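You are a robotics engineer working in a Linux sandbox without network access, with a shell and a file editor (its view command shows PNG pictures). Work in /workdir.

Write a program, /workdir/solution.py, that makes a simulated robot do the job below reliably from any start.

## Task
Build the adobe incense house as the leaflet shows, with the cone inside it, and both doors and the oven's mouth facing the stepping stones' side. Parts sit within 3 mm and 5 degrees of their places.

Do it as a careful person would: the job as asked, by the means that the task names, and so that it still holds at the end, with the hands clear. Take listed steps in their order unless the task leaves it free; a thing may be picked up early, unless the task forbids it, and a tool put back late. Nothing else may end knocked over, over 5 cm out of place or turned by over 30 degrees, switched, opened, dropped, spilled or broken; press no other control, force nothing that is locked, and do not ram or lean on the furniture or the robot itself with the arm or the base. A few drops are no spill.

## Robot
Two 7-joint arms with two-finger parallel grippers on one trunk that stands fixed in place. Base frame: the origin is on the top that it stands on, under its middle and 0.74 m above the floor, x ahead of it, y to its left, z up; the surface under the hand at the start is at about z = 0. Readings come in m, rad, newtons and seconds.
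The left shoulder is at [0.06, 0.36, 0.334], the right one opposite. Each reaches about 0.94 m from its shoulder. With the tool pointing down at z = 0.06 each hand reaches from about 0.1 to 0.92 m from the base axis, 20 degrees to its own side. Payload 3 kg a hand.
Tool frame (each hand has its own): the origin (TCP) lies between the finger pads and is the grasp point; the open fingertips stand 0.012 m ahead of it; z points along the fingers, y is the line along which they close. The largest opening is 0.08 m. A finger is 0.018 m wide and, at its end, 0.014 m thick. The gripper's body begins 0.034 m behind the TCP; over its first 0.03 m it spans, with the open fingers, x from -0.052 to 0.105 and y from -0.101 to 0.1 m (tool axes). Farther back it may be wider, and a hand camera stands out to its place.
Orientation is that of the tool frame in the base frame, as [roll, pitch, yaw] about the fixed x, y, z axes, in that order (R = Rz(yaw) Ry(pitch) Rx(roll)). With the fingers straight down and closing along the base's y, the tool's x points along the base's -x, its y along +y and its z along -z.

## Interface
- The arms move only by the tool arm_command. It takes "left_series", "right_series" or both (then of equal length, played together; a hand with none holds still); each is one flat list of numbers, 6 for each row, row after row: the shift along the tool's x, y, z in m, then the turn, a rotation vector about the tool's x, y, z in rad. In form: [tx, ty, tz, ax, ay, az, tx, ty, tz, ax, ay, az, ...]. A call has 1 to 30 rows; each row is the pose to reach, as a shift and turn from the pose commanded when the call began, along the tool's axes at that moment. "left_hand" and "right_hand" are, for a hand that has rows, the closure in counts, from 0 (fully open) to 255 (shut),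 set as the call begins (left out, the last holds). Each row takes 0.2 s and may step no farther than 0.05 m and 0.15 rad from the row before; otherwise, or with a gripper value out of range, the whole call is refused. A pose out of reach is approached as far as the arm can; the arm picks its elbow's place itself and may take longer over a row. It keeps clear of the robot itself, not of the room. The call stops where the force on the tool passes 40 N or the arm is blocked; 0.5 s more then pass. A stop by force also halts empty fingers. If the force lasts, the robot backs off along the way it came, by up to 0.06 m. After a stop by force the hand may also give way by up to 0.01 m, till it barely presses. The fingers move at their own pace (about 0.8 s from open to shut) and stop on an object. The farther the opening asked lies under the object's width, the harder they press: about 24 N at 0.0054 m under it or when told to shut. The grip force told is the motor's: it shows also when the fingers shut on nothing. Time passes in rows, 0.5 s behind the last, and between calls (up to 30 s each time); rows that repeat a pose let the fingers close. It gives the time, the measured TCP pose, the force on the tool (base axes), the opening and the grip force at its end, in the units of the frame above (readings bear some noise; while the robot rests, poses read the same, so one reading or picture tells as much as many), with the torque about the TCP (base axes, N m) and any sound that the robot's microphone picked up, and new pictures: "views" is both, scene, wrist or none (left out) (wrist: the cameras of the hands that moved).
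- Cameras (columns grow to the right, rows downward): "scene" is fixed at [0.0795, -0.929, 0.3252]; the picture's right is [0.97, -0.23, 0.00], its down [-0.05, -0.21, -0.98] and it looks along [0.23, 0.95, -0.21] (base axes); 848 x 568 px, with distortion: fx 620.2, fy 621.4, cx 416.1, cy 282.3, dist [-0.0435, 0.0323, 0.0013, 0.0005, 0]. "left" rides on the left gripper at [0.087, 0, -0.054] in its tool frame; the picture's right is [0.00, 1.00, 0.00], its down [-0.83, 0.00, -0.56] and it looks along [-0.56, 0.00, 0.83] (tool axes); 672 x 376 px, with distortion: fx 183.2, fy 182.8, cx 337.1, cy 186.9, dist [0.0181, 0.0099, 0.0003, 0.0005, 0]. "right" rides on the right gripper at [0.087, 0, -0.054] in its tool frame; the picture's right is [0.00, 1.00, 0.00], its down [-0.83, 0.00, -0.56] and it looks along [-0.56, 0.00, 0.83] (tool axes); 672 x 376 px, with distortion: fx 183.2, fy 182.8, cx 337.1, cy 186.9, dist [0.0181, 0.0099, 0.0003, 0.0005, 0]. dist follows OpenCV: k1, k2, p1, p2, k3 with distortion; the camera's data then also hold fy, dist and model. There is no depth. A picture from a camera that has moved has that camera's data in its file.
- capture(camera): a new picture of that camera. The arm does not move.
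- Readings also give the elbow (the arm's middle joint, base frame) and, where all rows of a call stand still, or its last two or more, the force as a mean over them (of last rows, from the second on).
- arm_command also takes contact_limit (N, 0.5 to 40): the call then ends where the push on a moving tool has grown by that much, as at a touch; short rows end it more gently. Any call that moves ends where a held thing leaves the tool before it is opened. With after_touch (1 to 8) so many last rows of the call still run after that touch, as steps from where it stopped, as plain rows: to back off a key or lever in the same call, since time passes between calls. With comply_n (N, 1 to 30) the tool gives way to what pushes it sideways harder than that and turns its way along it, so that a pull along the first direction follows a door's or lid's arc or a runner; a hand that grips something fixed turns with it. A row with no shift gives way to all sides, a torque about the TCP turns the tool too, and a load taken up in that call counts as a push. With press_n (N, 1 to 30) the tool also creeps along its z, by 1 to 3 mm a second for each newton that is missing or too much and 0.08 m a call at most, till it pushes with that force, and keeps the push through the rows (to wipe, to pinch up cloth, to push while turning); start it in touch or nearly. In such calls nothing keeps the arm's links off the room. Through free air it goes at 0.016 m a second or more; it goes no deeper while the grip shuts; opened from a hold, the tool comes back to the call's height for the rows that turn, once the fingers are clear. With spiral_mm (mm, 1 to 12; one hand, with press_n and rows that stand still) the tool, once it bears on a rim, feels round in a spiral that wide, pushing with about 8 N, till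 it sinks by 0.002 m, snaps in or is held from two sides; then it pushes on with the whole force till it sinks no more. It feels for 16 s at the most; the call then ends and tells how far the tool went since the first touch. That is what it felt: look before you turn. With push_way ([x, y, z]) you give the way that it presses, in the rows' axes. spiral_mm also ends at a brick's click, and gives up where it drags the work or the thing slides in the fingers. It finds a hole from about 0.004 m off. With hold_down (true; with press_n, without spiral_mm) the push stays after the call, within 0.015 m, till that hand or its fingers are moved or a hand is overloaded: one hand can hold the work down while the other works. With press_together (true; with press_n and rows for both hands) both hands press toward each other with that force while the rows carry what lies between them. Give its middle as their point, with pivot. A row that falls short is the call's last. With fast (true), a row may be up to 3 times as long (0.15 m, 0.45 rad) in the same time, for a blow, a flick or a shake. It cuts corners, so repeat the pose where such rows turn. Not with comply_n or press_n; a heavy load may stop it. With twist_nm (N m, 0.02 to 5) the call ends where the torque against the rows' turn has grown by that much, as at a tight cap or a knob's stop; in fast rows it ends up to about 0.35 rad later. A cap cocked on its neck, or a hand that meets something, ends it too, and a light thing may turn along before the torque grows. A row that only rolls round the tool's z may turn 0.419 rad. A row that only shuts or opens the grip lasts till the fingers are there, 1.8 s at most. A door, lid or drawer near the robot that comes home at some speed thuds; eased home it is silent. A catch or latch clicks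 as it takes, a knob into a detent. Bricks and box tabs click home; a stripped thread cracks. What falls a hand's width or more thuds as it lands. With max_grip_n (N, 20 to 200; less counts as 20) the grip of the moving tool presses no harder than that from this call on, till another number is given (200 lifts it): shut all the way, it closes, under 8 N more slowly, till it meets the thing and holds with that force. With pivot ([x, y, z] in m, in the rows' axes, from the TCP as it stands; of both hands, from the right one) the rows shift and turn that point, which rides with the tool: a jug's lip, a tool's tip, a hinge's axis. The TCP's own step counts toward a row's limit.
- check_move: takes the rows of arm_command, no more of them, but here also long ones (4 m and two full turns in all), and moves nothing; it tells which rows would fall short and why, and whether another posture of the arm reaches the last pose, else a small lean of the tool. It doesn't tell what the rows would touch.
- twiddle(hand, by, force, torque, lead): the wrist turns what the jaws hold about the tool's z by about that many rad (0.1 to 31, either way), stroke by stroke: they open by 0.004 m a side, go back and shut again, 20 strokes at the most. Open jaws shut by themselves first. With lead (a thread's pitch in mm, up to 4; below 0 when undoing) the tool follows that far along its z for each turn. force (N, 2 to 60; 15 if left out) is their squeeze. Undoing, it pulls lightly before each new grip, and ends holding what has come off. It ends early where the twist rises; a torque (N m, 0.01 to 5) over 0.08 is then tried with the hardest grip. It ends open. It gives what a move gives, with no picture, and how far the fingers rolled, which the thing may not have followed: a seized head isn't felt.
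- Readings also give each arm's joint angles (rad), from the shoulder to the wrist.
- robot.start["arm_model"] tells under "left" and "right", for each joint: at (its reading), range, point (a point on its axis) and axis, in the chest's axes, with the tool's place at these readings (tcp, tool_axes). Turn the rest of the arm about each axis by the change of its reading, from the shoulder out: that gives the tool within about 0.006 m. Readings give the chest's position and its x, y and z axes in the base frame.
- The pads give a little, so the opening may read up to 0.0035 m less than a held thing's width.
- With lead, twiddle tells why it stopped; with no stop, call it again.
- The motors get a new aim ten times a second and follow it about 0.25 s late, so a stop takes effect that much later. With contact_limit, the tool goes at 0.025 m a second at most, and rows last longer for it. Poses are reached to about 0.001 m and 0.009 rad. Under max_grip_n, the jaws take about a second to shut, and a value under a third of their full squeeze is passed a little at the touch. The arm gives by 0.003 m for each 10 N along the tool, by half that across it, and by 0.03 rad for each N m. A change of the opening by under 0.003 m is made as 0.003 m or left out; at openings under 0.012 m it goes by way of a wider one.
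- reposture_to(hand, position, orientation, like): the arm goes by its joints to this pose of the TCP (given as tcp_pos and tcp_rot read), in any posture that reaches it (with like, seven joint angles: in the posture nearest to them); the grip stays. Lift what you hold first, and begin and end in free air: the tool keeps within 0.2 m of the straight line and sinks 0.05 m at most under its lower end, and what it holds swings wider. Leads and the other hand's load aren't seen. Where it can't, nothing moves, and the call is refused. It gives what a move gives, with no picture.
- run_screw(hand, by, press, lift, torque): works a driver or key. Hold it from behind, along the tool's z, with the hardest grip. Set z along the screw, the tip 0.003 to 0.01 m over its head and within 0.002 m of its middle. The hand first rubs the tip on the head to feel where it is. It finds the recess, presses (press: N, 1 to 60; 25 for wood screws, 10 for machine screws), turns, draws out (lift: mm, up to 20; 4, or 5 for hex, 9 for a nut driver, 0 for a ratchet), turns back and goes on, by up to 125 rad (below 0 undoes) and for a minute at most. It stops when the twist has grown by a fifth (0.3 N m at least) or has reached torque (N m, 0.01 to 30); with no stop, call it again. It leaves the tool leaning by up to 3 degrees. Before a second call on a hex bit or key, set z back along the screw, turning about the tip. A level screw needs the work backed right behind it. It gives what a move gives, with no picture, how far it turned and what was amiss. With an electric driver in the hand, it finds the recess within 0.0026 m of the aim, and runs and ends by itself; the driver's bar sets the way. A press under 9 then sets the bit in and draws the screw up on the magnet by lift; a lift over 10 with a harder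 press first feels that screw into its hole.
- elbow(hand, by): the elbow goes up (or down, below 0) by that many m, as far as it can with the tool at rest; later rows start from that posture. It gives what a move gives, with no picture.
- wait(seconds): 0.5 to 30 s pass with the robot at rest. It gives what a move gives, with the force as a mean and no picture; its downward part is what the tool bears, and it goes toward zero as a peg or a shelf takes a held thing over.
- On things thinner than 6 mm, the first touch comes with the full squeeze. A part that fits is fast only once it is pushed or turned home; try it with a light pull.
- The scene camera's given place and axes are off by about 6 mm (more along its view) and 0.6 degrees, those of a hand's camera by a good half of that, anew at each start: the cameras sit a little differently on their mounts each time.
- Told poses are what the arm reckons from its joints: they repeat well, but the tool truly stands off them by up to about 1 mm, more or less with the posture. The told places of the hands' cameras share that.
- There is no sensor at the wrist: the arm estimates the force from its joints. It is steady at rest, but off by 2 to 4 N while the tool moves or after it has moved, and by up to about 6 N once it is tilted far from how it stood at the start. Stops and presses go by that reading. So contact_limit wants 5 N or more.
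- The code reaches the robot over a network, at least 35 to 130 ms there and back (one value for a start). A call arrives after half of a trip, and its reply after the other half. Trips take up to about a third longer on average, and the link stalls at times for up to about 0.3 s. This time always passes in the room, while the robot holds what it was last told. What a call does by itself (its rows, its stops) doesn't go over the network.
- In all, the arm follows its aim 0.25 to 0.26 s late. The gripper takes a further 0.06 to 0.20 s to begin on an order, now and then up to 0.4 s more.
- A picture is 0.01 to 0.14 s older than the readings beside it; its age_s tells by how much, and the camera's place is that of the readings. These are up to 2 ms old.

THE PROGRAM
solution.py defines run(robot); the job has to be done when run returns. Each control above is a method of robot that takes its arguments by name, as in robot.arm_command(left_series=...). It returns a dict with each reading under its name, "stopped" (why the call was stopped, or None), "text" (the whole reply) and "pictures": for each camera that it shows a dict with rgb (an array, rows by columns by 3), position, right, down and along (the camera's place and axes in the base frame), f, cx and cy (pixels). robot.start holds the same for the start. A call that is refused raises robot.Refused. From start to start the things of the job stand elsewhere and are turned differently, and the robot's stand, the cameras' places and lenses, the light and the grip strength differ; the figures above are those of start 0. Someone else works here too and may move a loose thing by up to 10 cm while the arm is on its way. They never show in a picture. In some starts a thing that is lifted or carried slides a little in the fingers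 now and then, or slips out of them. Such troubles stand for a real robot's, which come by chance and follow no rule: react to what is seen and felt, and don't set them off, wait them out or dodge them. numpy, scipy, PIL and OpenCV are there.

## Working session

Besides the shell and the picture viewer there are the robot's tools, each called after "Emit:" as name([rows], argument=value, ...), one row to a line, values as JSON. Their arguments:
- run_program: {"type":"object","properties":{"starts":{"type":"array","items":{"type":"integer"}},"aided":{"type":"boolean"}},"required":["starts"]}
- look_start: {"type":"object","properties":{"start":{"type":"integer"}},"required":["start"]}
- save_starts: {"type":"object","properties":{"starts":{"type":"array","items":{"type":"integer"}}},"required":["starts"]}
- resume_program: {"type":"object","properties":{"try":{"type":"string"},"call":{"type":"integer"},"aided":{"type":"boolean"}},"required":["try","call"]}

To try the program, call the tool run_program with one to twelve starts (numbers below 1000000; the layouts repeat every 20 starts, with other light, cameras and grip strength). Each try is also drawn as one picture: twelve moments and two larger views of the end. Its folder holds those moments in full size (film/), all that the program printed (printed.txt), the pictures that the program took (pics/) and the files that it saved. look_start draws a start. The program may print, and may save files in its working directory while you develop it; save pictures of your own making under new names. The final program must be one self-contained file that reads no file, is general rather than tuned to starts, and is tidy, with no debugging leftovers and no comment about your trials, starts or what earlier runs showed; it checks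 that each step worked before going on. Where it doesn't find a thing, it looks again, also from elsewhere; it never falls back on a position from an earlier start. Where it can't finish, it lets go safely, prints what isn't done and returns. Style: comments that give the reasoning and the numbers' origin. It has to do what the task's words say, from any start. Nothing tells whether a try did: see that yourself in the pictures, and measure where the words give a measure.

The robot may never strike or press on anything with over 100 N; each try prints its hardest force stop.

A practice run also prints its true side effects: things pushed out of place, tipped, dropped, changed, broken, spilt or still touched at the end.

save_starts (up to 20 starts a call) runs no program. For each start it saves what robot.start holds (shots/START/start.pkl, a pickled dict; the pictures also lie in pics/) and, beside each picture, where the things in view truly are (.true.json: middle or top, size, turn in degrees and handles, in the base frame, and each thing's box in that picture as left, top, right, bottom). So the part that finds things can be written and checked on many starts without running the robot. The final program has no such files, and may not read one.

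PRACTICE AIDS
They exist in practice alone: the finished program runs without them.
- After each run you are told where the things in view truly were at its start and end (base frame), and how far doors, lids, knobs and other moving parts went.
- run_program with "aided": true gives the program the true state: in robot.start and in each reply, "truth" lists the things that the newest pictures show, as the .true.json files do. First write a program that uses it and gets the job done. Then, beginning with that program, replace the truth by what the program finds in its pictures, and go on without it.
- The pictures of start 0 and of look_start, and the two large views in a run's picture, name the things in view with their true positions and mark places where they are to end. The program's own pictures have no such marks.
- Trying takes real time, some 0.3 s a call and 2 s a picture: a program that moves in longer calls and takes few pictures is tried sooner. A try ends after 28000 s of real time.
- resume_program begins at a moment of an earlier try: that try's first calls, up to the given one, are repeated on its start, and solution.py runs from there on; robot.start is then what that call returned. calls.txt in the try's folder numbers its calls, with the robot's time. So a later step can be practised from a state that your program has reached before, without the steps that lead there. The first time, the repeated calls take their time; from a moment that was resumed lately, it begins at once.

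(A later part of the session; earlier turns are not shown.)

View /workdir/runs/002_start3/pics/000_scene.png

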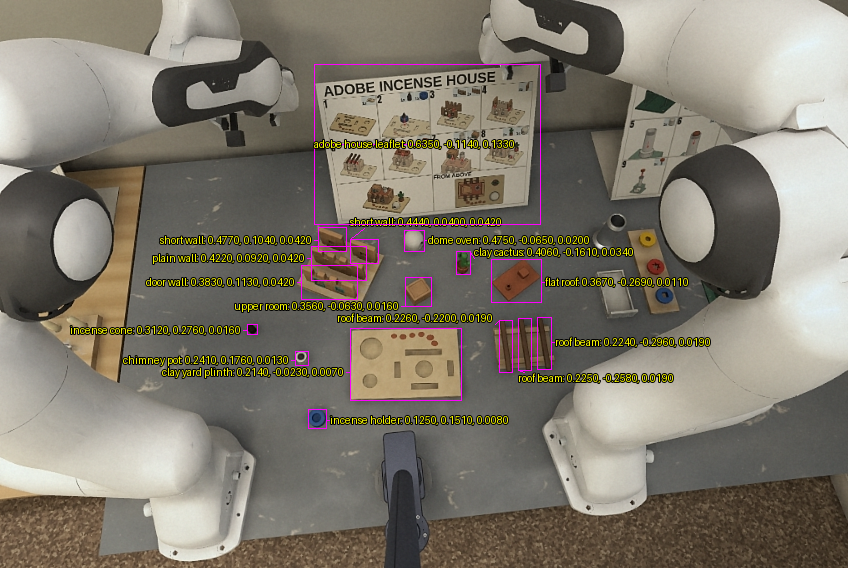

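```bash
mkdir -p /workdir/dev; cd /workdir; cat > dev/xlib.py <<'E'
import numpy as np, cv2, pickle, time
from scipy.spatial.transform import Rotation as Rot
def down(yaw, tilt=0.0):
    # yaw: heading in which the camera looks; tilt>0 leans the fingers that way
    R0=np.diag([-1.,1,-1])
    return Rot.from_euler('z',yaw).as_matrix()@Rot.from_euler('y',-tilt).as_matrix()@R0
CAMP=np.array([0.087,0,-0.054])
class X:
    def __init__(s,robot):
        s.r=robot; s.last=robot.start; s.log=[]
        s.cmd={h:s.pose(h) for h in('left','right')}
    def pose(s,h):
        return np.array(s.last[h+'_tcp_pos']),Rot.from_euler('xyz',s.last[h+'_tcp_rot']).as_matrix()
    def go(s,h,p,R=None,step=0.045,views=None,**kw):
        p0,R0=s.cmd[h]
        if R is None:R=R0
        d=R0.T@(np.array(p)-p0); w=Rot.from_matrix(R0.T@R).as_rotvec()
        n=max(1,int(np.ceil(max(np.linalg.norm(d)/step,np.linalg.norm(w)/0.14))))
        rows=[]
        for i in range(1,n+1): rows+=list(d*i/n)+list(w*i/n)
        a={h+'_series':[float(x) for x in rows]}
        if views:a['views']=views
        s.last=s.r.arm_command(**a,**kw)
        s.cmd[h]=(np.array(p,float),R)
        pm,Rm=s.pose(h)
        print(h,np.round(p,4),'err',np.round((pm-p)*1000,1),np.round(Rot.from_matrix(Rm@R.T).as_rotvec(),4),s.last['stopped'],s.last['time_s'],s.last[h+'_wrist_force'],s.last[h+'_joint angles'])
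        if s.last['stopped']: print(s.last['text'][:400]); s.cmd[h]=(pm,Rm)
        return s.last
    def shot(s,h,tag=''):
        r=s.r.capture(camera=h)
        s.log.append((tag,h,r)); return r
    def save(s):
        pickle.dump(s.log,open('log.pkl','wb'))
E
cat > dev/e1.py <<'E'
def run(robot):
    x=X(robot)
    T={t['name']:t for t in robot.start['truth']} if isinstance(robot.start['truth'],list) else robot.start['truth']
    print(T)
    x.go('left',[0.40,0.35,0.35])
    x.go('right',[0.45,-0.29,0.38])
    n=np.array([-0.89,0,0.454]); up=np.array([0.454,0,0.89])
    o=np.array([0.5385,-0.114,0])
    R=down(0,np.radians(40))
    look=R@np.array([-0.30,0,0.954])
    for row,(sv,ys) in enumerate([(0.215,[-0.15,-0.05,0.05,0.15]),(0.13,[0.15,0.05,-0.05,-0.15]),(0.05,[-0.1,0.1])]):
        for y in ys:
            q=o+up*sv+np.array([0,y,0])
            if row==2:
                R=down(0,np.radians(15)); look=R@np.array([-0.30,0,0.954])
            for d in np.arange(0.07,0.2,0.002):
                cam=q-look*d; p=cam-R@CAMP
                pts=[p+R@np.array(v) for v in([-0.01,0,0.012],[-0.052,0,-0.034],[-0.06,0,-0.13],[-0.06,0,-0.2])]
                if min((a-o)@n for a in pts)>0.015: break
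            x.go('right',p,R); r=x.shot('right',f'leaf{row}_{y}')
    print(r['text'],r.keys())
    x.save()
E
cat dev/xlib.py dev/e1.py > solution.py
```

```text
(no output)
```

Emit:
run_program(starts=[3], aided=true)

```text
start 3: the program ran to its end; ended at 19 s after 22 calls; force stops 0; side effects: none; picture: runs/003_start3/film.png
truly, at the start (base frame, m): clay yard plinth middle [0.214, -0.023, 0.007], turned 86.0 degrees; door wall middle [0.383, 0.113, 0.042], turned -118.0 degrees; plain wall middle [0.422, 0.092, 0.042], turned -118.0 degrees; short wall middle [0.477, 0.104, 0.042], turned -118.0 degrees; short wall middle [0.444, 0.04, 0.042], turned -118.0 degrees; roof beam middle [0.226, -0.22, 0.019], turned -2.0 degrees; roof beam middle [0.225, -0.258, 0.019], turned -2.0 degrees; roof beam middle [0.224, -0.296, 0.019], turned -2.0 degrees; flat roof middle [0.367, -0.269, 0.011], turned 122.0 degrees; upper room middle [0.356, -0.063, 0.016], turned 116.0 degrees; chimney pot middle [0.241, 0.176, 0.013], turned -112.0 degrees; incense holder middle [0.125, 0.151, 0.008], turned -124.0 degrees; incense cone middle [0.312, 0.276, 0.016], turned -41.0 degrees; dome oven middle [0.475, -0.065, 0.02], turned -42.0 degrees; clay cactus middle [0.406, -0.161, 0.034], turned 39.0 degrees; adobe house leaflet middle [0.635, -0.114, 0.133], turned -89.0 degrees
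truly, at the end (base frame, m): clay yard plinth middle [0.214, -0.023, 0.007], turned 86.0 degrees; door wall middle [0.383, 0.113, 0.042], turned -118.0 degrees; plain wall middle [0.422, 0.092, 0.042], turned -118.0 degrees; short wall middle [0.477, 0.104, 0.042], turned -118.0 degrees; short wall middle [0.444, 0.04, 0.042], turned -118.0 degrees; roof beam middle [0.226, -0.22, 0.019], turned -2.0 degrees; roof beam middle [0.225, -0.258, 0.019], turned -2.0 degrees; roof beam middle [0.224, -0.296, 0.019], turned -2.0 degrees; flat roof middle [0.367, -0.269, 0.011], turned 122.0 degrees; upper room middle [0.356, -0.063, 0.016], turned 116.0 degrees; chimney pot middle [0.241, 0.176, 0.013], turned -112.0 degrees; incense holder middle [0.125, 0.151, 0.008], turned -124.0 degrees; incense cone middle [0.312, 0.276, 0.016], turned -41.0 degrees; dome oven middle [0.475, -0.065, 0.02], turned -42.0 degrees; clay cactus middle [0.406, -0.161, 0.034], turned 39.0 degrees; adobe house leaflet middle [0.635, -0.114, 0.133], turned -89.0 degrees
[0.312, 0.276, 0.016], 'size': [0.015, 0.015, 0.032], 'yaw': -41.0, 'tilt': 0, 'foot_top_z': [0.0, 0.032]}, 'dome oven': {'name': 'dome oven', 'centre': [0.475, -0.065, 0.02], 'size': [0.042, 0.042, 0.04], 'yaw': -42.0, 'tilt': 0, 'foot_top_z': [0.0, 0.04]}, 'clay cactus': {'name': 'clay cactus', 'centre': [0.406, -0.161, 0.034], 'size': [0.033, 0.026, 0.068], 'yaw': 39.0, 'tilt': 0, 'foot_top_z': [0.0, 0.068]}, 'adobe house leaflet': {'name': 'adobe house leaflet', 'centre': [0.635, -0.114, 0.133], 'size': [0.42, 0.193, 0.265], 'yaw': -89.0, 'tilt': 0, 'foot_top_z': [0.0, 0.265]}}
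left [0.4  0.35 0.35] err [ 0.  -0.1 -0.6] [-0.001 -0.005 -0.   ] None 2.0 [0.8, 0.2, 1.0] [0.044, -0.679, -0.012, 2.655, -0.007, 1.161, 0.035]
right [ 0.45 -0.29  0.38] err [ 0.3  0.5 -0.1] [-0.0012 -0.005  -0.    ] None 3.4 [0.6, -0.7, 0.1] [0.108, -0.504, 0.061, 2.449, 0.031, 1.19, 0.152]
right [ 0.6397 -0.264   0.2683] err [ 0.1 -0.7  0.5] [-0.0043  0.0001 -0.001 ] None 5.2 [-0.7, -0.2, 3.3] [-0.136, 0.082, 0.175, 2.347, -1.168, 0.044, 1.185]
right [ 0.6397 -0.164   0.2683] err [-0.4 -0.2 -0.3] [-0.0028  0.0011 -0.0007] None 6.6 [-0.9, -1.6, 0.8] [0.003, 0.133, 0.253, 2.253, -1.197, 0.206, 1.365]
right [ 0.6397 -0.064   0.2683] err [ 0.3 -1.2  0.2] [-0.0012  0.0001  0.0006] None 8.6 [0.3, -2.1, 1.5] [0.136, 0.232, 0.326, 2.107, -1.168, 0.379, 1.45]
right [0.6397 0.036  0.2683] err [ 0.4 -0.8 -0.7] [-0.0035  0.0021 -0.0014] None 9.8 [-0.3, -2.2, 1.6] [0.281, 0.384, 0.377, 1.894, -1.134, 0.562, 1.491]
right [0.6011 0.036  0.1927] err [ 0.5 -1.   0.4] [ 0.0005 -0.0039  0.001 ] None 10.8 [0.0, -1.1, 2.3] [0.36, 0.431, 0.307, 1.986, -1.368, 0.511, 1.775]
right [ 0.6011 -0.064   0.1927] err [ 0.3  0.6 -0.5] [-0.0012  0.0001  0.0006] None 12.8 [0.4, -1.1, 2.1] [0.253, 0.3, 0.222, 2.169, -1.506, 0.347, 1.827]
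right [ 0.6011 -0.164   0.1927] err [0.1 0.4 0.5] [0.0003 0.0001 0.0019] None 14.1 [-1.1, -0.9, 2.0] [0.138, 0.213, 0.124, 2.276, -1.737, 0.187, 1.922]
right [ 0.6011 -0.264   0.1927] err [0.7 1.1 0.4] [0.0003 0.0001 0.0019] None 15.3 [-0.3, -0.1, 2.6] [-0.133, 0.188, 0.185, 2.288, -2.061, 0.065, 2.075]
right [ 0.5766 -0.214   0.1448] err [ 0.1  0.9 -0.4] [-0.0054  0.0018  0.0002] None 16.9 [-0.9, -1.7, -0.2] [-0.307, 0.265, 0.531, 2.4, -0.642, 0.314, 0.785]
right [ 0.5766 -0.014   0.1448] err [ 0.5  1.1 -0.2] [-0.0054  0.0018 -0.003 ] None 18.5 [0.3, -0.1, 0.8] [0.106, 0.475, 0.501, 2.058, -0.73, 0.552, 1.147]
taken dict_keys(['stopped', 'text', 'taken', 'truth', 'pictures'])
```

```bash
cd /workdir; ls runs/003_start3 runs/003_start3/pics; cat runs/003_start3/calls.txt | head -5; python3 -c "
import pickle,cv2,numpy as np
L=pickle.load(open('runs/003_start3/log.pkl','rb'))
print(L[0][2]['taken'], {k:v for k,v in L[0][2]['pictures']['right'].items() if k!='rgb'})
from scipy.spatial.transform import Rotation as Rot
n=np.array([-0.89,0,0.454]); up=np.array([0.454,0,0.89]); o=np.array([0.5385,-0.114,0]); rt=np.array([0,-1,0])
Rz=Rot.from_euler('z',1,degrees=True).as_matrix(); up=Rz@up; rt=Rz@rt
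outs=[]
for (tag,h,r) in L:
    p=r['pictures'][h]
    row=int(tag[4]); y=float(tag[6:])
    sv=[0.215,0.13,0.05][row]
    u,v=np.meshgrid(np.linspace(-0.06,0.06,600),np.linspace(0.05,-0.05,500))
    P=o+up*(sv+v[...,None])+rt*(-y+u[...,None])
    C=np.array([p['right'],p['down'],p['along']]); q=(P-p['position'])@C.T
    a=q[...,0]/q[...,2];b=q[...,1]/q[...,2];r2=a*a+b*b;k=1+p['dist'][0]*r2+p['dist'][1]*r2*r2
    outs.append(cv2.remap(p['rgb'][...,::-1],(a*k*p['f']+p['cx']).astype('f'),(b*k*p['fy']+p['cy']).astype('f'),cv2.INTER_CUBIC))
cv2.imwrite('pics/a.png',np.vstack([np.hstack([outs[3],outs[2]]),np.hstack([outs[1],outs[0]])]))
cv2.imwrite('pics/b.png',np.vstack([np.hstack(outs[4:6]),np.hstack(outs[6:8]),np.hstack([outs[9],outs[8]])]))
"
```

```text
runs/003_start3:
calls.txt
film
film.png
log.pkl
pics
printed.txt
solution.py

runs/003_start3/pics:
000_left.json
000_left.png
000_right.json
000_right.png
000_scene.json
000_scene.png
005_right.json
005_right.png
007_right.json
007_right.png
009_right.json
009_right.png
011_right.json
011_right.png
014_right.json
014_right.png
016_right.json
016_right.png
018_right.json
018_right.png
020_right.json
020_right.png
023_right.json
023_right.png
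025_right.json
025_right.png
1 2.0 s arm_command
2 3.4 s arm_command
3 5.2 s arm_command
4 5.3 s capture
5 6.6 s arm_command
 {'position': array([ 0.5383, -0.2641,  0.2544]), 'right': array([ 6.0e-04,  1.0e+00, -3.5e-03]), 'down': array([0.2716, 0.0032, 0.9624]), 'along': array([ 0.9624, -0.0015, -0.2716]), 'f': 183.2, 'cx': 337.1, 'cy': 186.9, 'fy': 182.8, 'dist': array([0.0181, 0.0099, 0.0003, 0.0005, 0.    ]), 'model': 'radial', 'age_s': 0.021}
```

View /workdir/pics/a.png

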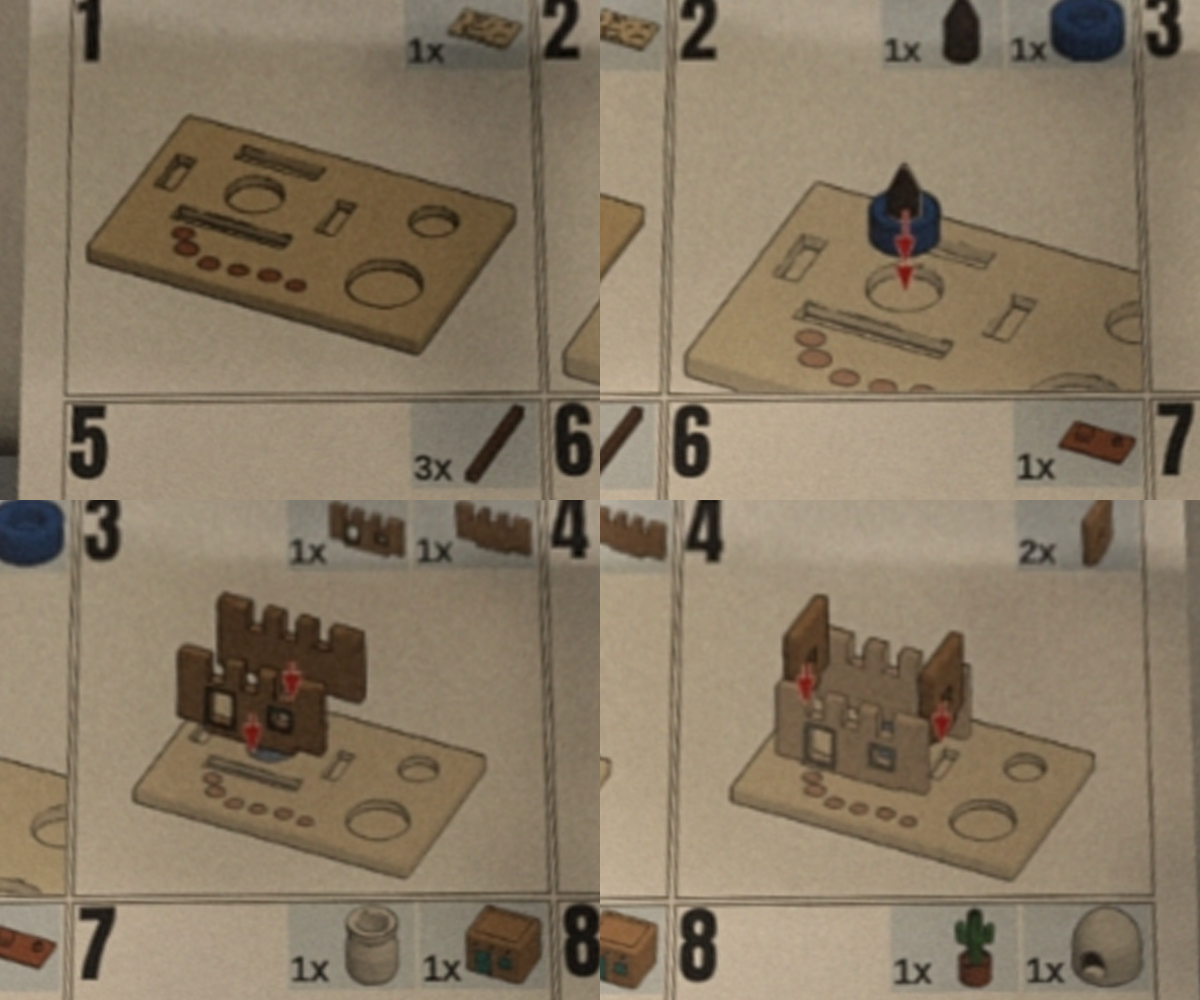

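View /workdir/pics/b.png

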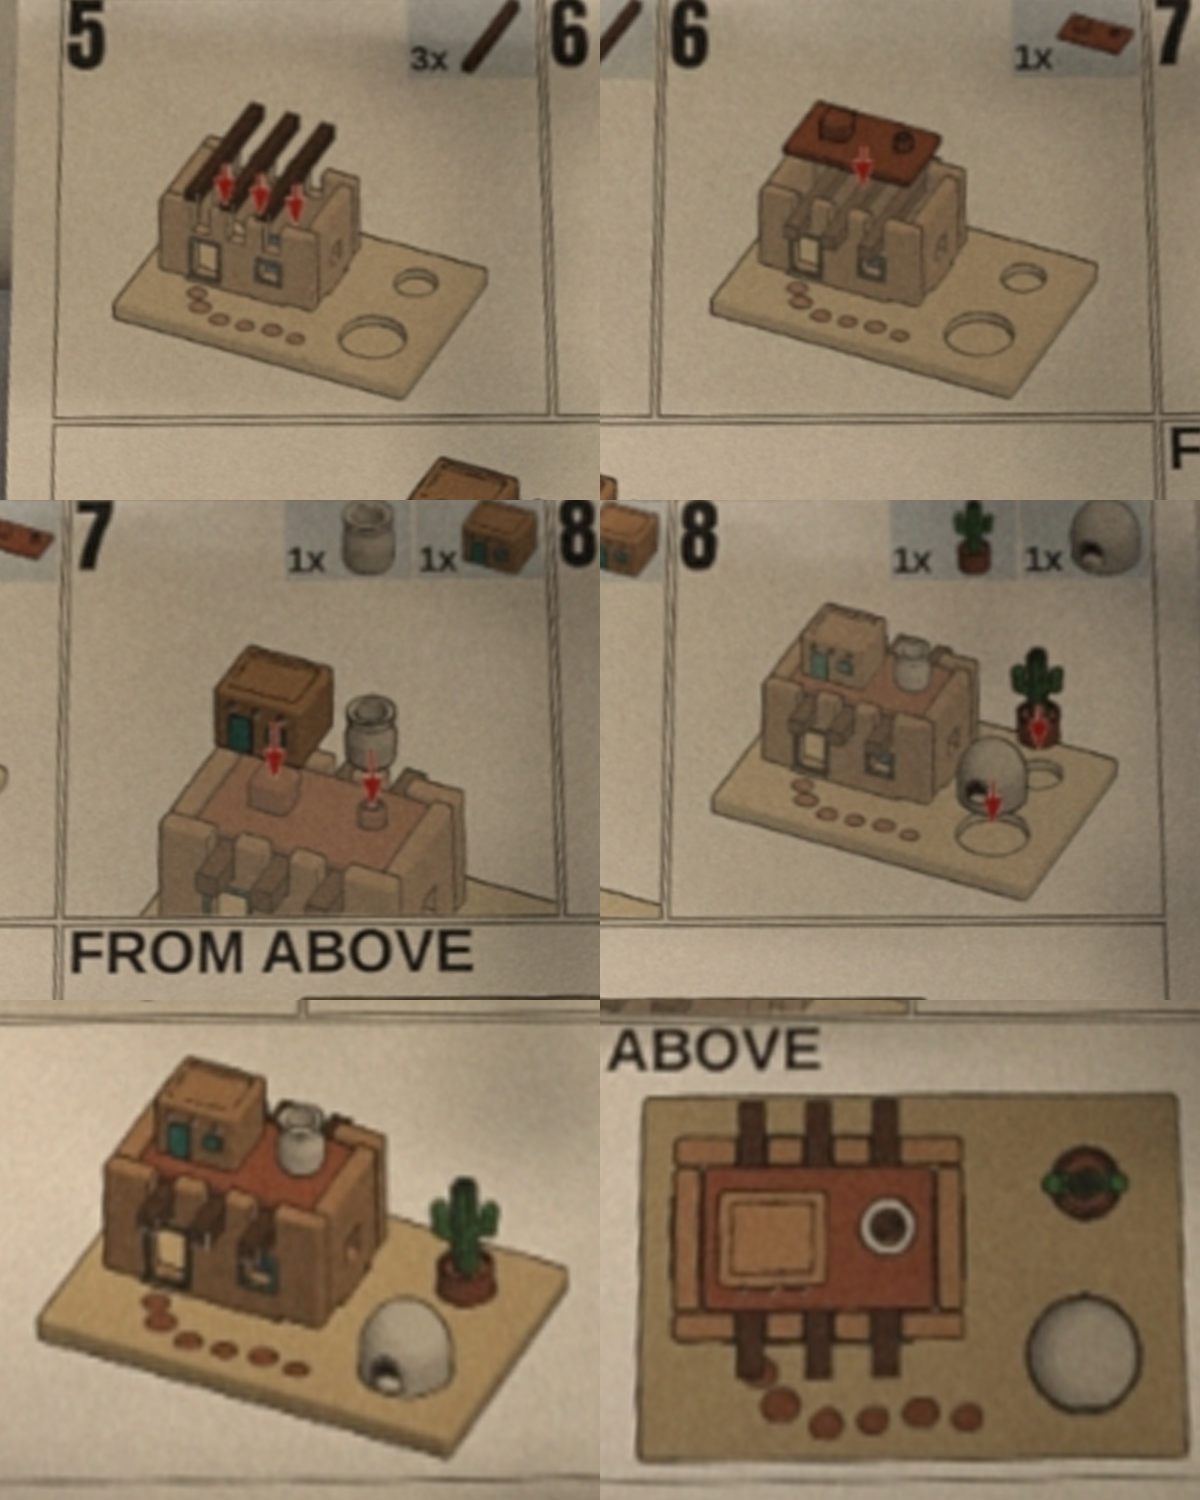

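```bash
cd /workdir; cat > dev/e2.py <<'E'
def run(robot):
    x=X(robot)
    x.go('right',[0.40,-0.40,0.32])
    for yaw in [0,-13.4,-103.4,-13.4,76.6,166.6]:
        x.go('right',[0.33,-0.45,0.25],down(np.radians(yaw)))
        r=x.shot('scene',str(yaw)); x.log.append(('pose',yaw,x.pose('right')))
    x.go('right',[0.33,-0.45,0.25],down(np.radians(76.6)),right_hand=255)
    x.go('right',[0.33,-0.45,0.25],down(np.radians(76.6)))
    r=x.shot('scene','shut');x.log.append(('pose',yaw,x.pose('right')))
    print(x.last['text'])
    x.save()
E
cat dev/xlib.py dev/e2.py > solution.py
```

```text
(no output)
```

Emit:
run_program(starts=[0])

```text
start 0: the program ran to its end; ended at 20 s after 16 calls; force stops 0; side effects: none; picture: runs/004_start0/film.png
truly, at the start (base frame, m): clay yard plinth middle [0.269, -0.019, 0.007], turned -92.0 degrees; door wall middle [0.305, 0.186, 0.042], turned -81.0 degrees; plain wall middle [0.348, 0.193, 0.042], turned -81.0 degrees; short wall middle [0.385, 0.236, 0.042], turned -81.0 degrees; short wall middle [0.397, 0.165, 0.042], turned -81.0 degrees; roof beam middle [0.235, -0.244, 0.019], turned 3.0 degrees; roof beam middle [0.237, -0.282, 0.019], turned 3.0 degrees; roof beam middle [0.239, -0.32, 0.019], turned 3.0 degrees; flat roof middle [0.502, -0.318, 0.011], turned -152.0 degrees; upper room middle [0.136, -0.136, 0.016], turned 35.0 degrees; incense holder middle [0.186, 0.329, 0.008], turned -169.0 degrees; incense cone middle [0.479, 0.198, 0.016], turned 120.0 degrees; dome oven middle [0.392, -0.131, 0.02], turned -114.0 degrees; clay cactus middle [0.411, 0.053, 0.034], turned 150.0 degrees; extruder barrel middle [0.385, -0.42, 0.05], turned -90.0 degrees; adobe house leaflet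 middle [0.581, -0.042, 0.133], turned -87.0 degrees
truly, at the end (base frame, m): clay yard plinth middle [0.269, -0.019, 0.007], turned -92.0 degrees; door wall middle [0.305, 0.186, 0.042], turned -81.0 degrees; plain wall middle [0.348, 0.193, 0.042], turned -81.0 degrees; short wall middle [0.385, 0.236, 0.042], turned -81.0 degrees; short wall middle [0.397, 0.165, 0.042], turned -81.0 degrees; roof beam middle [0.235, -0.244, 0.019], turned 3.0 degrees; roof beam middle [0.237, -0.282, 0.019], turned 3.0 degrees; roof beam middle [0.239, -0.32, 0.019], turned 3.0 degrees; flat roof middle [0.502, -0.318, 0.011], turned -152.0 degrees; upper room middle [0.136, -0.136, 0.016], turned 35.0 degrees; chimney pot middle [0.131, 0.103, 0.013], turned 37.0 degrees; incense holder middle [0.186, 0.329, 0.008], turned -169.0 degrees; incense cone middle [0.479, 0.198, 0.016], turned 120.0 degrees; dome oven middle [0.392, -0.131, 0.02], turned -114.0 degrees; clay cactus middle [0.411, 0.053, 0.034], turned 150.0 degrees; extruder barrel middle [0.385, -0.42, 0.05], turned -90.0 degrees
right [ 0.4  -0.4   0.32] err [-0.6 -0.2 -0.9] [ 0.0012 -0.005   0.0002] None 1.7 [-0.1, 1.0, -0.4] [-0.035, -0.648, -0.079, 2.712, -0.052, 1.072, -0.075]
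right [ 0.33 -0.45  0.25] err [-0.9  0.  -0.7] [ 0.0016 -0.002   0.0016] None 2.8 [0.0, 0.3, -0.5] [-0.159, -0.785, -0.192, 2.978, -0.164, 0.946, -0.201]
right [ 0.33 -0.45  0.25] err [-0.5 -0.1 -0.3] [-0.002  -0.0016 -0.0037] None 3.9 [-0.3, 0.4, 0.8] [-0.206, -0.78, -0.134, 2.978, -0.119, 0.941, 0.005]
right [ 0.33 -0.45  0.25] err [-0.5  0.3 -0.1] [-0.004   0.0047 -0.0069] None 6.9 [-0.5, 0.0, 0.5] [-0.511, -0.787, 0.223, 2.974, 0.187, 0.955, 1.349]
right [ 0.33 -0.45  0.25] err [-0.4 -0.8 -0.5] [0.0037 0.0001 0.0003] None 10.1 [0.7, 0.9, -0.5] [-0.208, -0.777, -0.138, 2.976, -0.115, 0.944, -0.003]
right [ 0.33 -0.45  0.25] err [ 0.  -0.4 -0.3] [ 0.0006 -0.0018 -0.0013] None 13.1 [0.0, -0.1, 0.0] [0.091, -0.843, -0.475, 2.964, -0.415, 1.002, -1.34]
right [ 0.33 -0.45  0.25] err [-0.4 -0.3 -0.4] [-0.0042 -0.0021  0.0019] None 16.2 [1.0, -0.8, -0.8] [0.382, -1.004, -0.777, 2.936, -0.707, 1.154, -2.683]
right [ 0.33 -0.45  0.25] err [ 0.  -0.2  0.2] [ 0.0004  0.0015 -0.0033] None 19.2 [-0.3, 0.6, 0.1] [0.099, -0.845, -0.482, 2.96, -0.421, 1.009, -1.333]
right [ 0.33 -0.45  0.25] err [ 0.  -0.2  0.2] [-0.0001 -0.0006 -0.0003] None 20.0 [-0.2, 0.6, 0.1] [0.101, -0.845, -0.483, 2.96, -0.422, 1.009, -1.337]
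time_s: 20.0
left_tcp_pos: [0.5372, 0.2191, 0.3265]
left_tcp_rot: [3.142, 0.0, -3.14]
left_wrist_force: [1.0, 2.3, 0.3]
left_mean force: [1.05, 2.12, 0.32]
left_ft_torque: [-0.26, 0.09, -0.02]
left_grip_width: 0.08
left_grip_force: 0.1
left_joint angles: [0.202, -0.141, 0.08, 2.248, 0.012, 1.035, 0.278]
left_elbow: [0.095, 0.3459, 0.6579]
right_tcp_pos: [0.33, -0.4502, 0.2502]
right_tcp_rot: [-3.141, 0.0, -1.805]
right_wrist_force: [-0.2, 0.6, 0.1]
right_mean force: [-0.25, 0.6, 0.13]
right_ft_torque: [0.0, 0.05, -0.09]
right_grip_width: 0.0
right_grip_force: 18.2
right_joint angles: [0.101, -0.845, -0.483, 2.96, -0.422, 1.009, -1.337]
right_elbow: [-0.1231, -0.4169, 0.599]
right joints allow a turn about the tool's z of: [4.538, -2.793]
chest position: [-0.0002, -0.0001, 0.334]
chest axes: [[1.0, 0.0, 0.0], [0.0, 1.0, 0.0], [0.0, 0.0, 1.0]]
```

```bash
cd /workdir; cat > dev/vlib.py <<'E'
import pickle,cv2,numpy as np
from scipy.spatial.transform import Rotation as Rot
def proj(p,P):
    C=np.array([p['right'],p['down'],p['along']]); q=(np.asarray(P)-p['position'])@C.T
    a=q[...,0]/q[...,2];b=q[...,1]/q[...,2];r2=a*a+b*b;k1,k2,p1,p2,k3=p['dist']
    k=1+k1*r2+k2*r2*r2
    return np.stack([(a*k+2*p1*a*b+p2*(r2+2*a*a))*p['f']+p['cx'],(b*k+p1*(r2+2*b*b)+2*p2*a*b)*p['fy']+p['cy']],-1)
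def ortho(p,o,ex,ey,ur,vr,res,grid=None,gain=1.0):
    us=np.arange(ur[0],ur[1],res); vs=np.arange(vr[1],vr[0],-res)
    u,v=np.meshgrid(us,vs); P=np.array(o)+u[...,None]*np.array(ex)+v[...,None]*np.array(ey)
    uv=proj(p,P).astype('f'); im=cv2.remap(np.ascontiguousarray(p['rgb'][...,::-1]),uv[...,0],uv[...,1],cv2.INTER_CUBIC)
    im=np.clip(im*gain,0,255).astype('uint8')
    if grid:
        ov=im.copy()
        for g in np.arange(np.ceil(ur[0]/grid),ur[1]/grid)*grid:
            x=int(round((g-ur[0])/res)); cv2.line(ov,(x,0),(x,im.shape[0]),(255,255,0),1); cv2.putText(im,f'{g*1000:.0f}',(x+1,10),0,0.35,(0,255,255));cv2.putText(ov,f'{g*1000:.0f}',(x+1,10),0,0.35,(0,255,255))
        for g in np.arange(np.ceil(vr[0]/grid),vr[1]/grid)*grid:
            y=int(round((vr[1]-g)/res)); cv2.line(ov,(0,y),(im.shape[1],y),(255,255,0),1); cv2.putText(im,f'{g*1000:.0f}',(0,y-1),0,0.35,(0,255,255));cv2.putText(ov,f'{g*1000:.0f}',(0,y-1),0,0.35,(0,255,255))
        im=cv2.addWeighted(im,0.75,ov,0.25,0)
    return im
E
python3 -c "
import sys; sys.path.insert(0,'dev')
from vlib import *
L=pickle.load(open('runs/004_start0/log.pkl','rb'))
out=[]
for i in [1,2,6]:
    p=L[2*i][2]['pictures']['scene']; t,R=L[2*i+1][2]
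    ex=R[:,0] if i==1 else R[:,1]
    out.append(ortho(p,t,ex,-R[:,2],(-0.13,0.13),(-0.03,0.28),0.00045,0.02))
cv2.imwrite('pics/a.png',np.hstack(out))
"
```

```text
(no output)
```

View /workdir/pics/a.png

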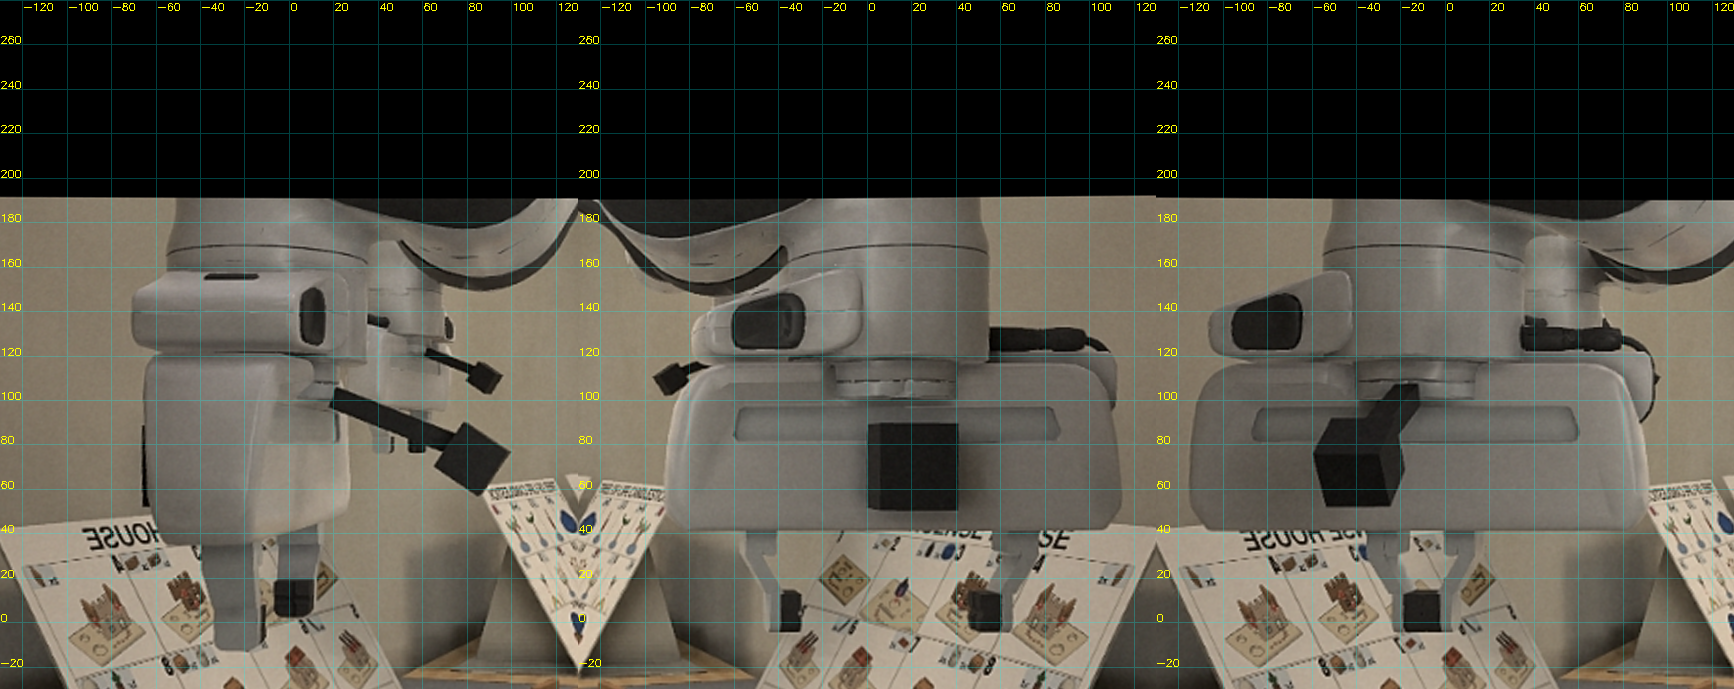

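```bash
cd /workdir; cat > dev/xlib2.py <<'E'
SH={'left':np.array([0.06,0.36]),'right':np.array([0.06,-0.36])}
def boxpts(lo,hi,d=0.008):
    ax=[np.linspace(a,b,max(2,int((b-a)/d)+2)) for a,b in zip(lo,hi)]
    g=np.stack(np.meshgrid(*ax,indexing='ij'),-1).reshape(-1,3)
    return g[((g==lo)|(g==hi)).any(1)]
GP=np.vstack([boxpts([-.032,-.101,-.105],[.032,.101,-.034]),boxpts([-.052,-.022,-.085],[-.03,.022,-.04]),boxpts([.03,-.016,-.09],[.11,.016,-.045]),
 boxpts([-.01,.04,-.034],[.01,.062,.012]),boxpts([-.01,-.062,-.034],[.01,-.04,.012]),boxpts([-.07,-.07,-.25],[.07,.07,-.105],0.02)])
def clear(p,R,truth):
    P=GP@R.T+p; m=P[:,2].min()
    for t in truth:
        a=np.radians(t['yaw']); c,s=np.cos(a),np.sin(a); d=P-t['centre']
        q=np.stack([d[:,0]*c+d[:,1]*s,-d[:,0]*s+d[:,1]*c,d[:,2]],1)
        e=np.abs(q)-np.array(t['size'])/2
        dist=np.linalg.norm(np.maximum(e,0),axis=1)+np.minimum(e.max(1),0)
        if 'leaflet' in t['name']: dist=np.maximum(dist,-(q[:,1]+0.0965)*0.89+P[:,2]*0.454)
        m=min(m,dist.min())
    for b in SH.values(): m=min(m,(np.linalg.norm(P[:,:2]-b,axis=1)-0.12).min())
    m=min(m,(np.linalg.norm(P[:,:2],axis=1)-0.08).min())
    m=min(m,(np.maximum(-0.44-P[:,1],0)>0).astype(float).dot(P[:,2]<0.12)*-1+1)
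    return m
def wrap_head(h,p,yaw):
    az=np.arctan2(p[1]-SH[h][1],p[0]-SH[h][0]); mid=az+(0.785 if h=='right' else -0.785)
    y=mid+(yaw-mid+np.pi)%(2*np.pi)-np.pi
    return y if abs(y-mid)<2.6 else None
class Y(X):
    def __init__(s,robot):
        super().__init__(robot); s.st={h:np.r_[s.pose(h)[0],0,0] for h in SH}
    def path(s,h,*wps,**kw):
        seq=[];a=s.st[h]
        for b in wps:
            b=np.array(b,float); n=max(1,int(np.ceil(max(np.linalg.norm(b[:3]-a[:3])/0.045,np.linalg.norm(b[3:]-a[3:])/0.14))))
            seq+=[a+(b-a)*i/n for i in range(1,n+1)]; a=b
        while seq:
            part,seq=seq[:30],seq[30:]; p0,R0=s.cmd[h]; rows=[]
            for q in part: rows+=list(R0.T@(q[:3]-p0))+list(Rot.from_matrix(R0.T@down(q[3],q[4])).as_rotvec())
            s.last=s.r.arm_command(**{h+'_series':[float(v) for v in rows]},**(kw if not seq else {}))
            s.st[h]=q; s.cmd[h]=(q[:3],down(q[3],q[4])); pm,Rm=s.pose(h)
            if s.last['stopped'] or np.linalg.norm(pm-q[:3])>0.004:
                print('STOP',h,q.round(3),pm,s.last['stopped'],s.last['text'][:200]); s.cmd[h]=(pm,Rm); s.st[h]=np.r_[pm,q[3:]]
        return s.last
E
cat > dev/e3.py <<'E'
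def run(robot):
    x=Y(robot); truth=robot.start['truth']
    PARK={'left':[0.36,0.50,0.33,0,0],'right':[0.36,-0.50,0.33,0,0]}
    for h in SH: x.path(h,np.r_[x.st[h][:2],0.36,0,0],[0.42,x.st[h][1],0.36,0,0],PARK[h])
    def view(h,tag,c,yaw,tilt,dmin,up=0.25):
        R=down(yaw,tilt); look=R@np.array([-np.sin(0.594-up),0,np.cos(0.594-up)])
        for d in np.arange(dmin,0.17,0.004):
            p=c-look*d-R@CAMP
            if clear(p,R,truth)>0.008: break
        else: return
        yw=wrap_head(h,p,yaw)
        if yw is None or p[0]<0.13: return
        a=x.st[h]; zs=0.15
        r=x.path(h,np.r_[a[:2],max(zs,a[2]),a[3:]],np.r_[p[:2],max(zs,p[2]),yw,tilt],np.r_[p,yw,tilt],np.r_[p,yw,tilt],views='wrist')
        x.log.append((tag,h,r)); print(tag,np.degrees([yaw,tilt]).round(),round(d,3))
    for h in SH:
        for t in truth:
            n=t['name']; c=np.array(t['centre'])
            if n=='clay yard plinth':
                for yaw in (-90,0,90,180):
                    view(h,n,c,np.radians(yaw+t['yaw']),0,0.15)
                if h=='right':
                    a=np.radians(t['yaw'])
                    for u in (-0.06,0,0.06):
                        for yaw in (90,-90): view(h,n+' near',c+u*np.array([np.cos(a),np.sin(a),0]),np.radians(yaw+t['yaw']),0,0.08,0.45)
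                continue
            if 'leaflet' in n or 'extruder' in n or (c[1]>0)!=(h=='left'): continue
            if n=='roof beam' and any(l[0]==n for l in x.log): continue
            for yaw in (0,90,180,270):
                view(h,n,c,np.radians(yaw+t['yaw']),np.radians(35),0.07)
            view(h,n+' top',c,np.radians(t['yaw'])+np.round(-t['yaw']/90)*np.pi/2,0,0.07,0.594)
        x.path(h,np.r_[x.st[h][:2],0.25,x.st[h][3:]],PARK[h])
    x.save()
E
cat dev/xlib.py dev/xlib2.py dev/e3.py > solution.py
```

```text
(no output)
```

Emit:
run_program(starts=[1], aided=true)

```text
start 1: the program crashed; ended at 80 s after 19 calls; force stops 0; side effects: none; picture: runs/005_start1/film.png
truly, at the start (base frame, m): clay yard plinth middle [0.277, 0.029, 0.007], turned 31.0 degrees; door wall middle [0.361, 0.235, 0.042], turned -90.0 degrees; plain wall middle [0.405, 0.235, 0.042], turned -90.0 degrees; short wall middle [0.449, 0.271, 0.042], turned -90.0 degrees; short wall middle [0.449, 0.199, 0.042], turned -90.0 degrees; roof beam middle [0.174, -0.15, 0.019], turned 30.0 degrees; roof beam middle [0.193, -0.182, 0.019], turned 30.0 degrees; roof beam middle [0.212, -0.215, 0.019], turned 30.0 degrees; flat roof middle [0.515, -0.305, 0.011], turned -92.0 degrees; upper room middle [0.417, 0.375, 0.016], turned 34.0 degrees; chimney pot middle [0.371, -0.157, 0.013], turned 161.0 degrees; incense holder middle [0.244, 0.258, 0.008], turned -85.0 degrees; incense cone middle [0.256, 0.187, 0.016], turned -19.0 degrees; dome oven middle [0.445, -0.168, 0.02], turned -54.0 degrees; clay cactus middle [0.312, -0.208, 0.034], turned 108.0 degrees; adobe house leaflet middle [0.639, 0.032, 0.133], turned -91.0 degrees
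truly, at the end (base frame, m): clay yard plinth middle [0.277, 0.029, 0.007], turned 31.0 degrees; door wall middle [0.361, 0.235, 0.042], turned -90.0 degrees; plain wall middle [0.405, 0.235, 0.042], turned -90.0 degrees; short wall middle [0.449, 0.271, 0.042], turned -90.0 degrees; short wall middle [0.449, 0.199, 0.042], turned -90.0 degrees; roof beam middle [0.174, -0.15, 0.019], turned 30.0 degrees; roof beam middle [0.193, -0.182, 0.019], turned 30.0 degrees; roof beam middle [0.212, -0.215, 0.019], turned 30.0 degrees; flat roof middle [0.515, -0.305, 0.011], turned -92.0 degrees; upper room middle [0.417, 0.375, 0.016], turned 34.0 degrees; chimney pot middle [0.371, -0.157, 0.013], turned 161.0 degrees; incense holder middle [0.244, 0.258, 0.008], turned -85.0 degrees; incense cone middle [0.256, 0.187, 0.016], turned -19.0 degrees; dome oven middle [0.445, -0.168, 0.02], turned -54.0 degrees; clay cactus middle [0.312, -0.208, 0.034], turned 108.0 degrees; slotted drying block middle [0.405, 0.235, 0.008], turned -90.0 degrees
clay yard plinth [-59.   0.] 0.15
clay yard plinth [31.  0.] 0.15
clay yard plinth [121.   0.] 0.15
clay yard plinth [211.   0.] 0.15
door wall [-90.  35.] 0.09
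door wall [ 0. 35.] 0.086
door wall [180.  35.] 0.106
door wall top [0. 0.] 0.11
plain wall [-90.  35.] 0.09
plain wall [ 0. 35.] 0.086
plain wall [180.  35.] 0.086
plain wall top [0. 0.] 0.07
short wall [-90.  35.] 0.09
short wall [ 0. 35.] 0.106
STOP left [0.449 0.283 0.111 1.571 0.611] [0.454  0.2799 0.1489] None time_s: 79.5
left_tcp_pos: [0.454, 0.2799, 0.1489]
left_tcp_rot: [-3.14, 0.613, -2.1]
left_wrist_force: [0.8, 0.2, 0.4]
left_ft_torque: [-0.1, -0.09, 0.0]
left_grip_width: 0.0801
left_grip_force: 0.1

short wall [90. 35.] 0.11
Traceback (most recent call last):
  File "solution.py", line 103, in run
    view(h,n,c,np.radians(yaw+t['yaw']),np.radians(35),0.07)
    ~~~~^^^^^^^^^^^^^^^^^^^^^^^^^^^^^^^^^^^^^^^^^^^^^^^^^^^^
  File "solution.py", line 87, in view
    r=x.path(h,np.r_[a[:2],max(zs,a[2]),a[3:]],np.r_[p[:2],max(zs,p[2]),yw,tilt],np.r_[p,yw,tilt],np.r_[p,yw,tilt],views='wrist')
  File "solution.py", line 69, in path
    s.last=s.r.arm_command(**{h+'_series':[float(v) for v in rows]},**(kw if not seq else {}))
           ~~~~~~~~~~~~~~~^^^^^^^^^^^^^^^^^^^^^^^^^^^^^^^^^^^^^^^^^^^^^^^^^^^^^^^^^^^^^^^^^^^^
Refused: row 1 steps farther than a row can; nothing moved
```

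```bash
cd /workdir; python3 - <<'E'
s=open('dev/xlib2.py').read()
s=s.replace("print('STOP',h,q.round(3),pm,s.last['stopped'],s.last['text'][:200]); s.cmd[h]=(pm,Rm); s.st[h]=np.r_[pm,q[3:]]",
"""print('STOP',h,q.round(3),pm,s.last['stopped'],s.last[h+'_joint angles'],s.last['text'][-200:]); s.cmd[h]=(pm,Rm)
                e=Rot.from_matrix(Rm@np.diag([-1.,1,-1])).as_euler('ZYX'); s.st[h]=np.r_[pm,q[3]+(e[0]-q[3]+np.pi)%(2*np.pi)-np.pi,-e[1]]; return s.last""")
s=s.replace("    def path(s,h,*wps,**kw):","""    def check(s,h,*wps):
        p0,R0=s.cmd[h]; rows=[]; a=s.st[h]
        for b in wps:
            b=np.array(b); n=int(abs(b[3]-a[3])/1.0)+1
            for i in range(1,n+1):
                q=a+(b-a)*i/n; rows+=list(R0.T@(q[:3]-p0))+list(Rot.from_matrix(R0.T@down(q[3],q[4])).as_rotvec())
            a=b
        return s.r.check_move(**{h+'_series':[float(v) for v in rows]})
    def path(s,h,*wps,**kw):""")
open('dev/xlib2.py','w').write(s)
s=open('dev/e3.py').read()
s=s.replace("        r=x.path(h,np.r_[a[:2],max","""        ck=x.check(h,np.r_[a[:2],max(zs,a[2]),a[3:]],np.r_[p[:2],max(zs,p[2]),yw,tilt],np.r_[p,yw,tilt]); print({k:v for k,v in ck.items() if k!='truth'})
        r=x.path(h,np.r_[a[:2],max""")
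s=s.replace("x.log.append((tag,h,r));","x.log.append((tag,h,r)); x.save();")
open('dev/e3.py','w').write(s)
E
cat dev/xlib.py dev/xlib2.py dev/e3.py > solution.py
```

```text
(no output)
```

Emit:
run_program(starts=[1], aided=true)

```text
start 1: the program ran to its end; ended at 254 s after 126 calls; force stops 0; side effects: none; picture: runs/006_start1/film.png
truly, at the start (base frame, m): clay yard plinth middle [0.277, 0.029, 0.007], turned 31.0 degrees; door wall middle [0.361, 0.235, 0.042], turned -90.0 degrees; plain wall middle [0.405, 0.235, 0.042], turned -90.0 degrees; short wall middle [0.449, 0.271, 0.042], turned -90.0 degrees; short wall middle [0.449, 0.199, 0.042], turned -90.0 degrees; roof beam middle [0.174, -0.15, 0.019], turned 30.0 degrees; roof beam middle [0.193, -0.182, 0.019], turned 30.0 degrees; roof beam middle [0.212, -0.215, 0.019], turned 30.0 degrees; flat roof middle [0.515, -0.305, 0.011], turned -92.0 degrees; upper room middle [0.417, 0.375, 0.016], turned 34.0 degrees; chimney pot middle [0.371, -0.157, 0.013], turned 161.0 degrees; incense holder middle [0.244, 0.258, 0.008], turned -85.0 degrees; incense cone middle [0.256, 0.187, 0.016], turned -19.0 degrees; dome oven middle [0.445, -0.168, 0.02], turned -54.0 degrees; clay cactus middle [0.312, -0.208, 0.034], turned 108.0 degrees; adobe house leaflet middle [0.639, 0.032, 0.133], turned -91.0 degrees
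truly, at the end (base frame, m): clay yard plinth middle [0.277, 0.029, 0.007], turned 31.0 degrees; door wall middle [0.361, 0.235, 0.042], turned -90.0 degrees; plain wall middle [0.405, 0.235, 0.042], turned -90.0 degrees; short wall middle [0.449, 0.271, 0.042], turned -90.0 degrees; short wall middle [0.449, 0.199, 0.042], turned -90.0 degrees; roof beam middle [0.174, -0.15, 0.019], turned 30.0 degrees; roof beam middle [0.193, -0.182, 0.019], turned 30.0 degrees; roof beam middle [0.212, -0.215, 0.019], turned 30.0 degrees; flat roof middle [0.515, -0.305, 0.011], turned -92.0 degrees; upper room middle [0.417, 0.375, 0.016], turned 34.0 degrees; chimney pot middle [0.371, -0.157, 0.013], turned 161.0 degrees; incense holder middle [0.244, 0.258, 0.008], turned -85.0 degrees; incense cone middle [0.256, 0.187, 0.016], turned -19.0 degrees; dome oven middle [0.445, -0.168, 0.02], turned -54.0 degrees; clay cactus middle [0.312, -0.208, 0.034], turned 108.0 degrees; slotted drying block middle [0.405, 0.235, 0.008], turned -90.0 degrees
0.0, 0.0, 1.0]]
head pan, tilt: [-0.072, 1.117]
clay cactus [108.  35.] 0.07
{'stopped': None, 'text': 'right hand would fall short: row 2, 3, 4 (row 2: joint 3, 6 at its end (1 is at the shoulder); short by 0.062 m and 0.995 rad; another posture of the arm reaches the last pose)', 'right hand would fall short': 'row 2, 3, 4 (row 2: joint 3, 6 at its end (1 is at the shoulder); short by 0.062 m and 0.995 rad; another posture of the arm reaches the last pose)', 'pictures': {}}
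STOP right [ 0.269 -0.222  0.08   3.456  0.611] [ 0.3736 -0.1504  0.1493] None [-2.693, -0.201, 2.843, 2.557, -1.995, -0.571, 0.785] d)
right joints allow a turn about the tool's z of: [1.222, -4.363]
chest position: [0.0, 0.0001, 0.334]
chest axes: [[1.0, 0.0, 0.0], [0.0, 1.0, 0.0], [0.0, 0.0, 1.0]]
head pan, tilt: [-0.072, 1.117]
clay cactus [198.  35.] 0.07
{'stopped': None, 'text': 'right hand would fall short: row 2, 3, 4, 5 (row 2: joint 3, 4 at its end (1 is at the shoulder); short by 0.012 m and 0.262 rad; another posture of the arm reaches the last pose)', 'right hand would fall short': 'row 2, 3, 4, 5 (row 2: joint 3, 4 at its end (1 is at the shoulder); short by 0.012 m and 0.262 rad; another posture of the arm reaches the last pose)', 'pictures': {}}
STOP right [ 0.326 -0.251  0.08  -1.257  0.611] [ 0.3642 -0.1746  0.1507] None [-2.634, 0.075, 2.822, 3.032, -0.904, -0.347, 0.298] ht joints allow a turn about the tool's z of: [1.745, -3.84]
chest position: [0.0, 0.0001, 0.334]
chest axes: [[1.0, -0.0001, 0.0], [0.0001, 1.0, 0.0], [0.0, 0.0, 1.0]]
head pan, tilt: [-0.072, 1.117]
clay cactus [288.  35.] 0.07
{'stopped': None, 'text': 'right hand would fall short: row 2, 3 (row 2: joint 3, 4 at its end (1 is at the shoulder); short by 0.022 m and 0.524 rad; another posture of the arm reaches the last pose)', 'right hand would fall short': 'row 2, 3 (row 2: joint 3, 4 at its end (1 is at the shoulder); short by 0.022 m and 0.524 rad; another posture of the arm reaches the last pose)', 'pictures': {}}
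STOP right [ 0.355 -0.194  0.08   0.314  0.611] [ 0.366  -0.1741  0.1514] None [-2.628, 0.08, 2.82, 3.023, -0.915, -0.33, 0.311] ad)
right joints allow a turn about the tool's z of: [1.745, -3.84]
chest position: [0.0, 0.0001, 0.334]
chest axes: [[1.0, 0.0, 0.0], [0.0, 1.0, 0.0], [0.0, 0.0, 1.0]]
head pan, tilt: [-0.072, 1.117]
clay cactus [378.  35.] 0.07
{'stopped': None, 'text': 'every row is in reach', 'every row is in reach': '', 'pictures': {}}
clay cactus top [18.  0.] 0.07
```

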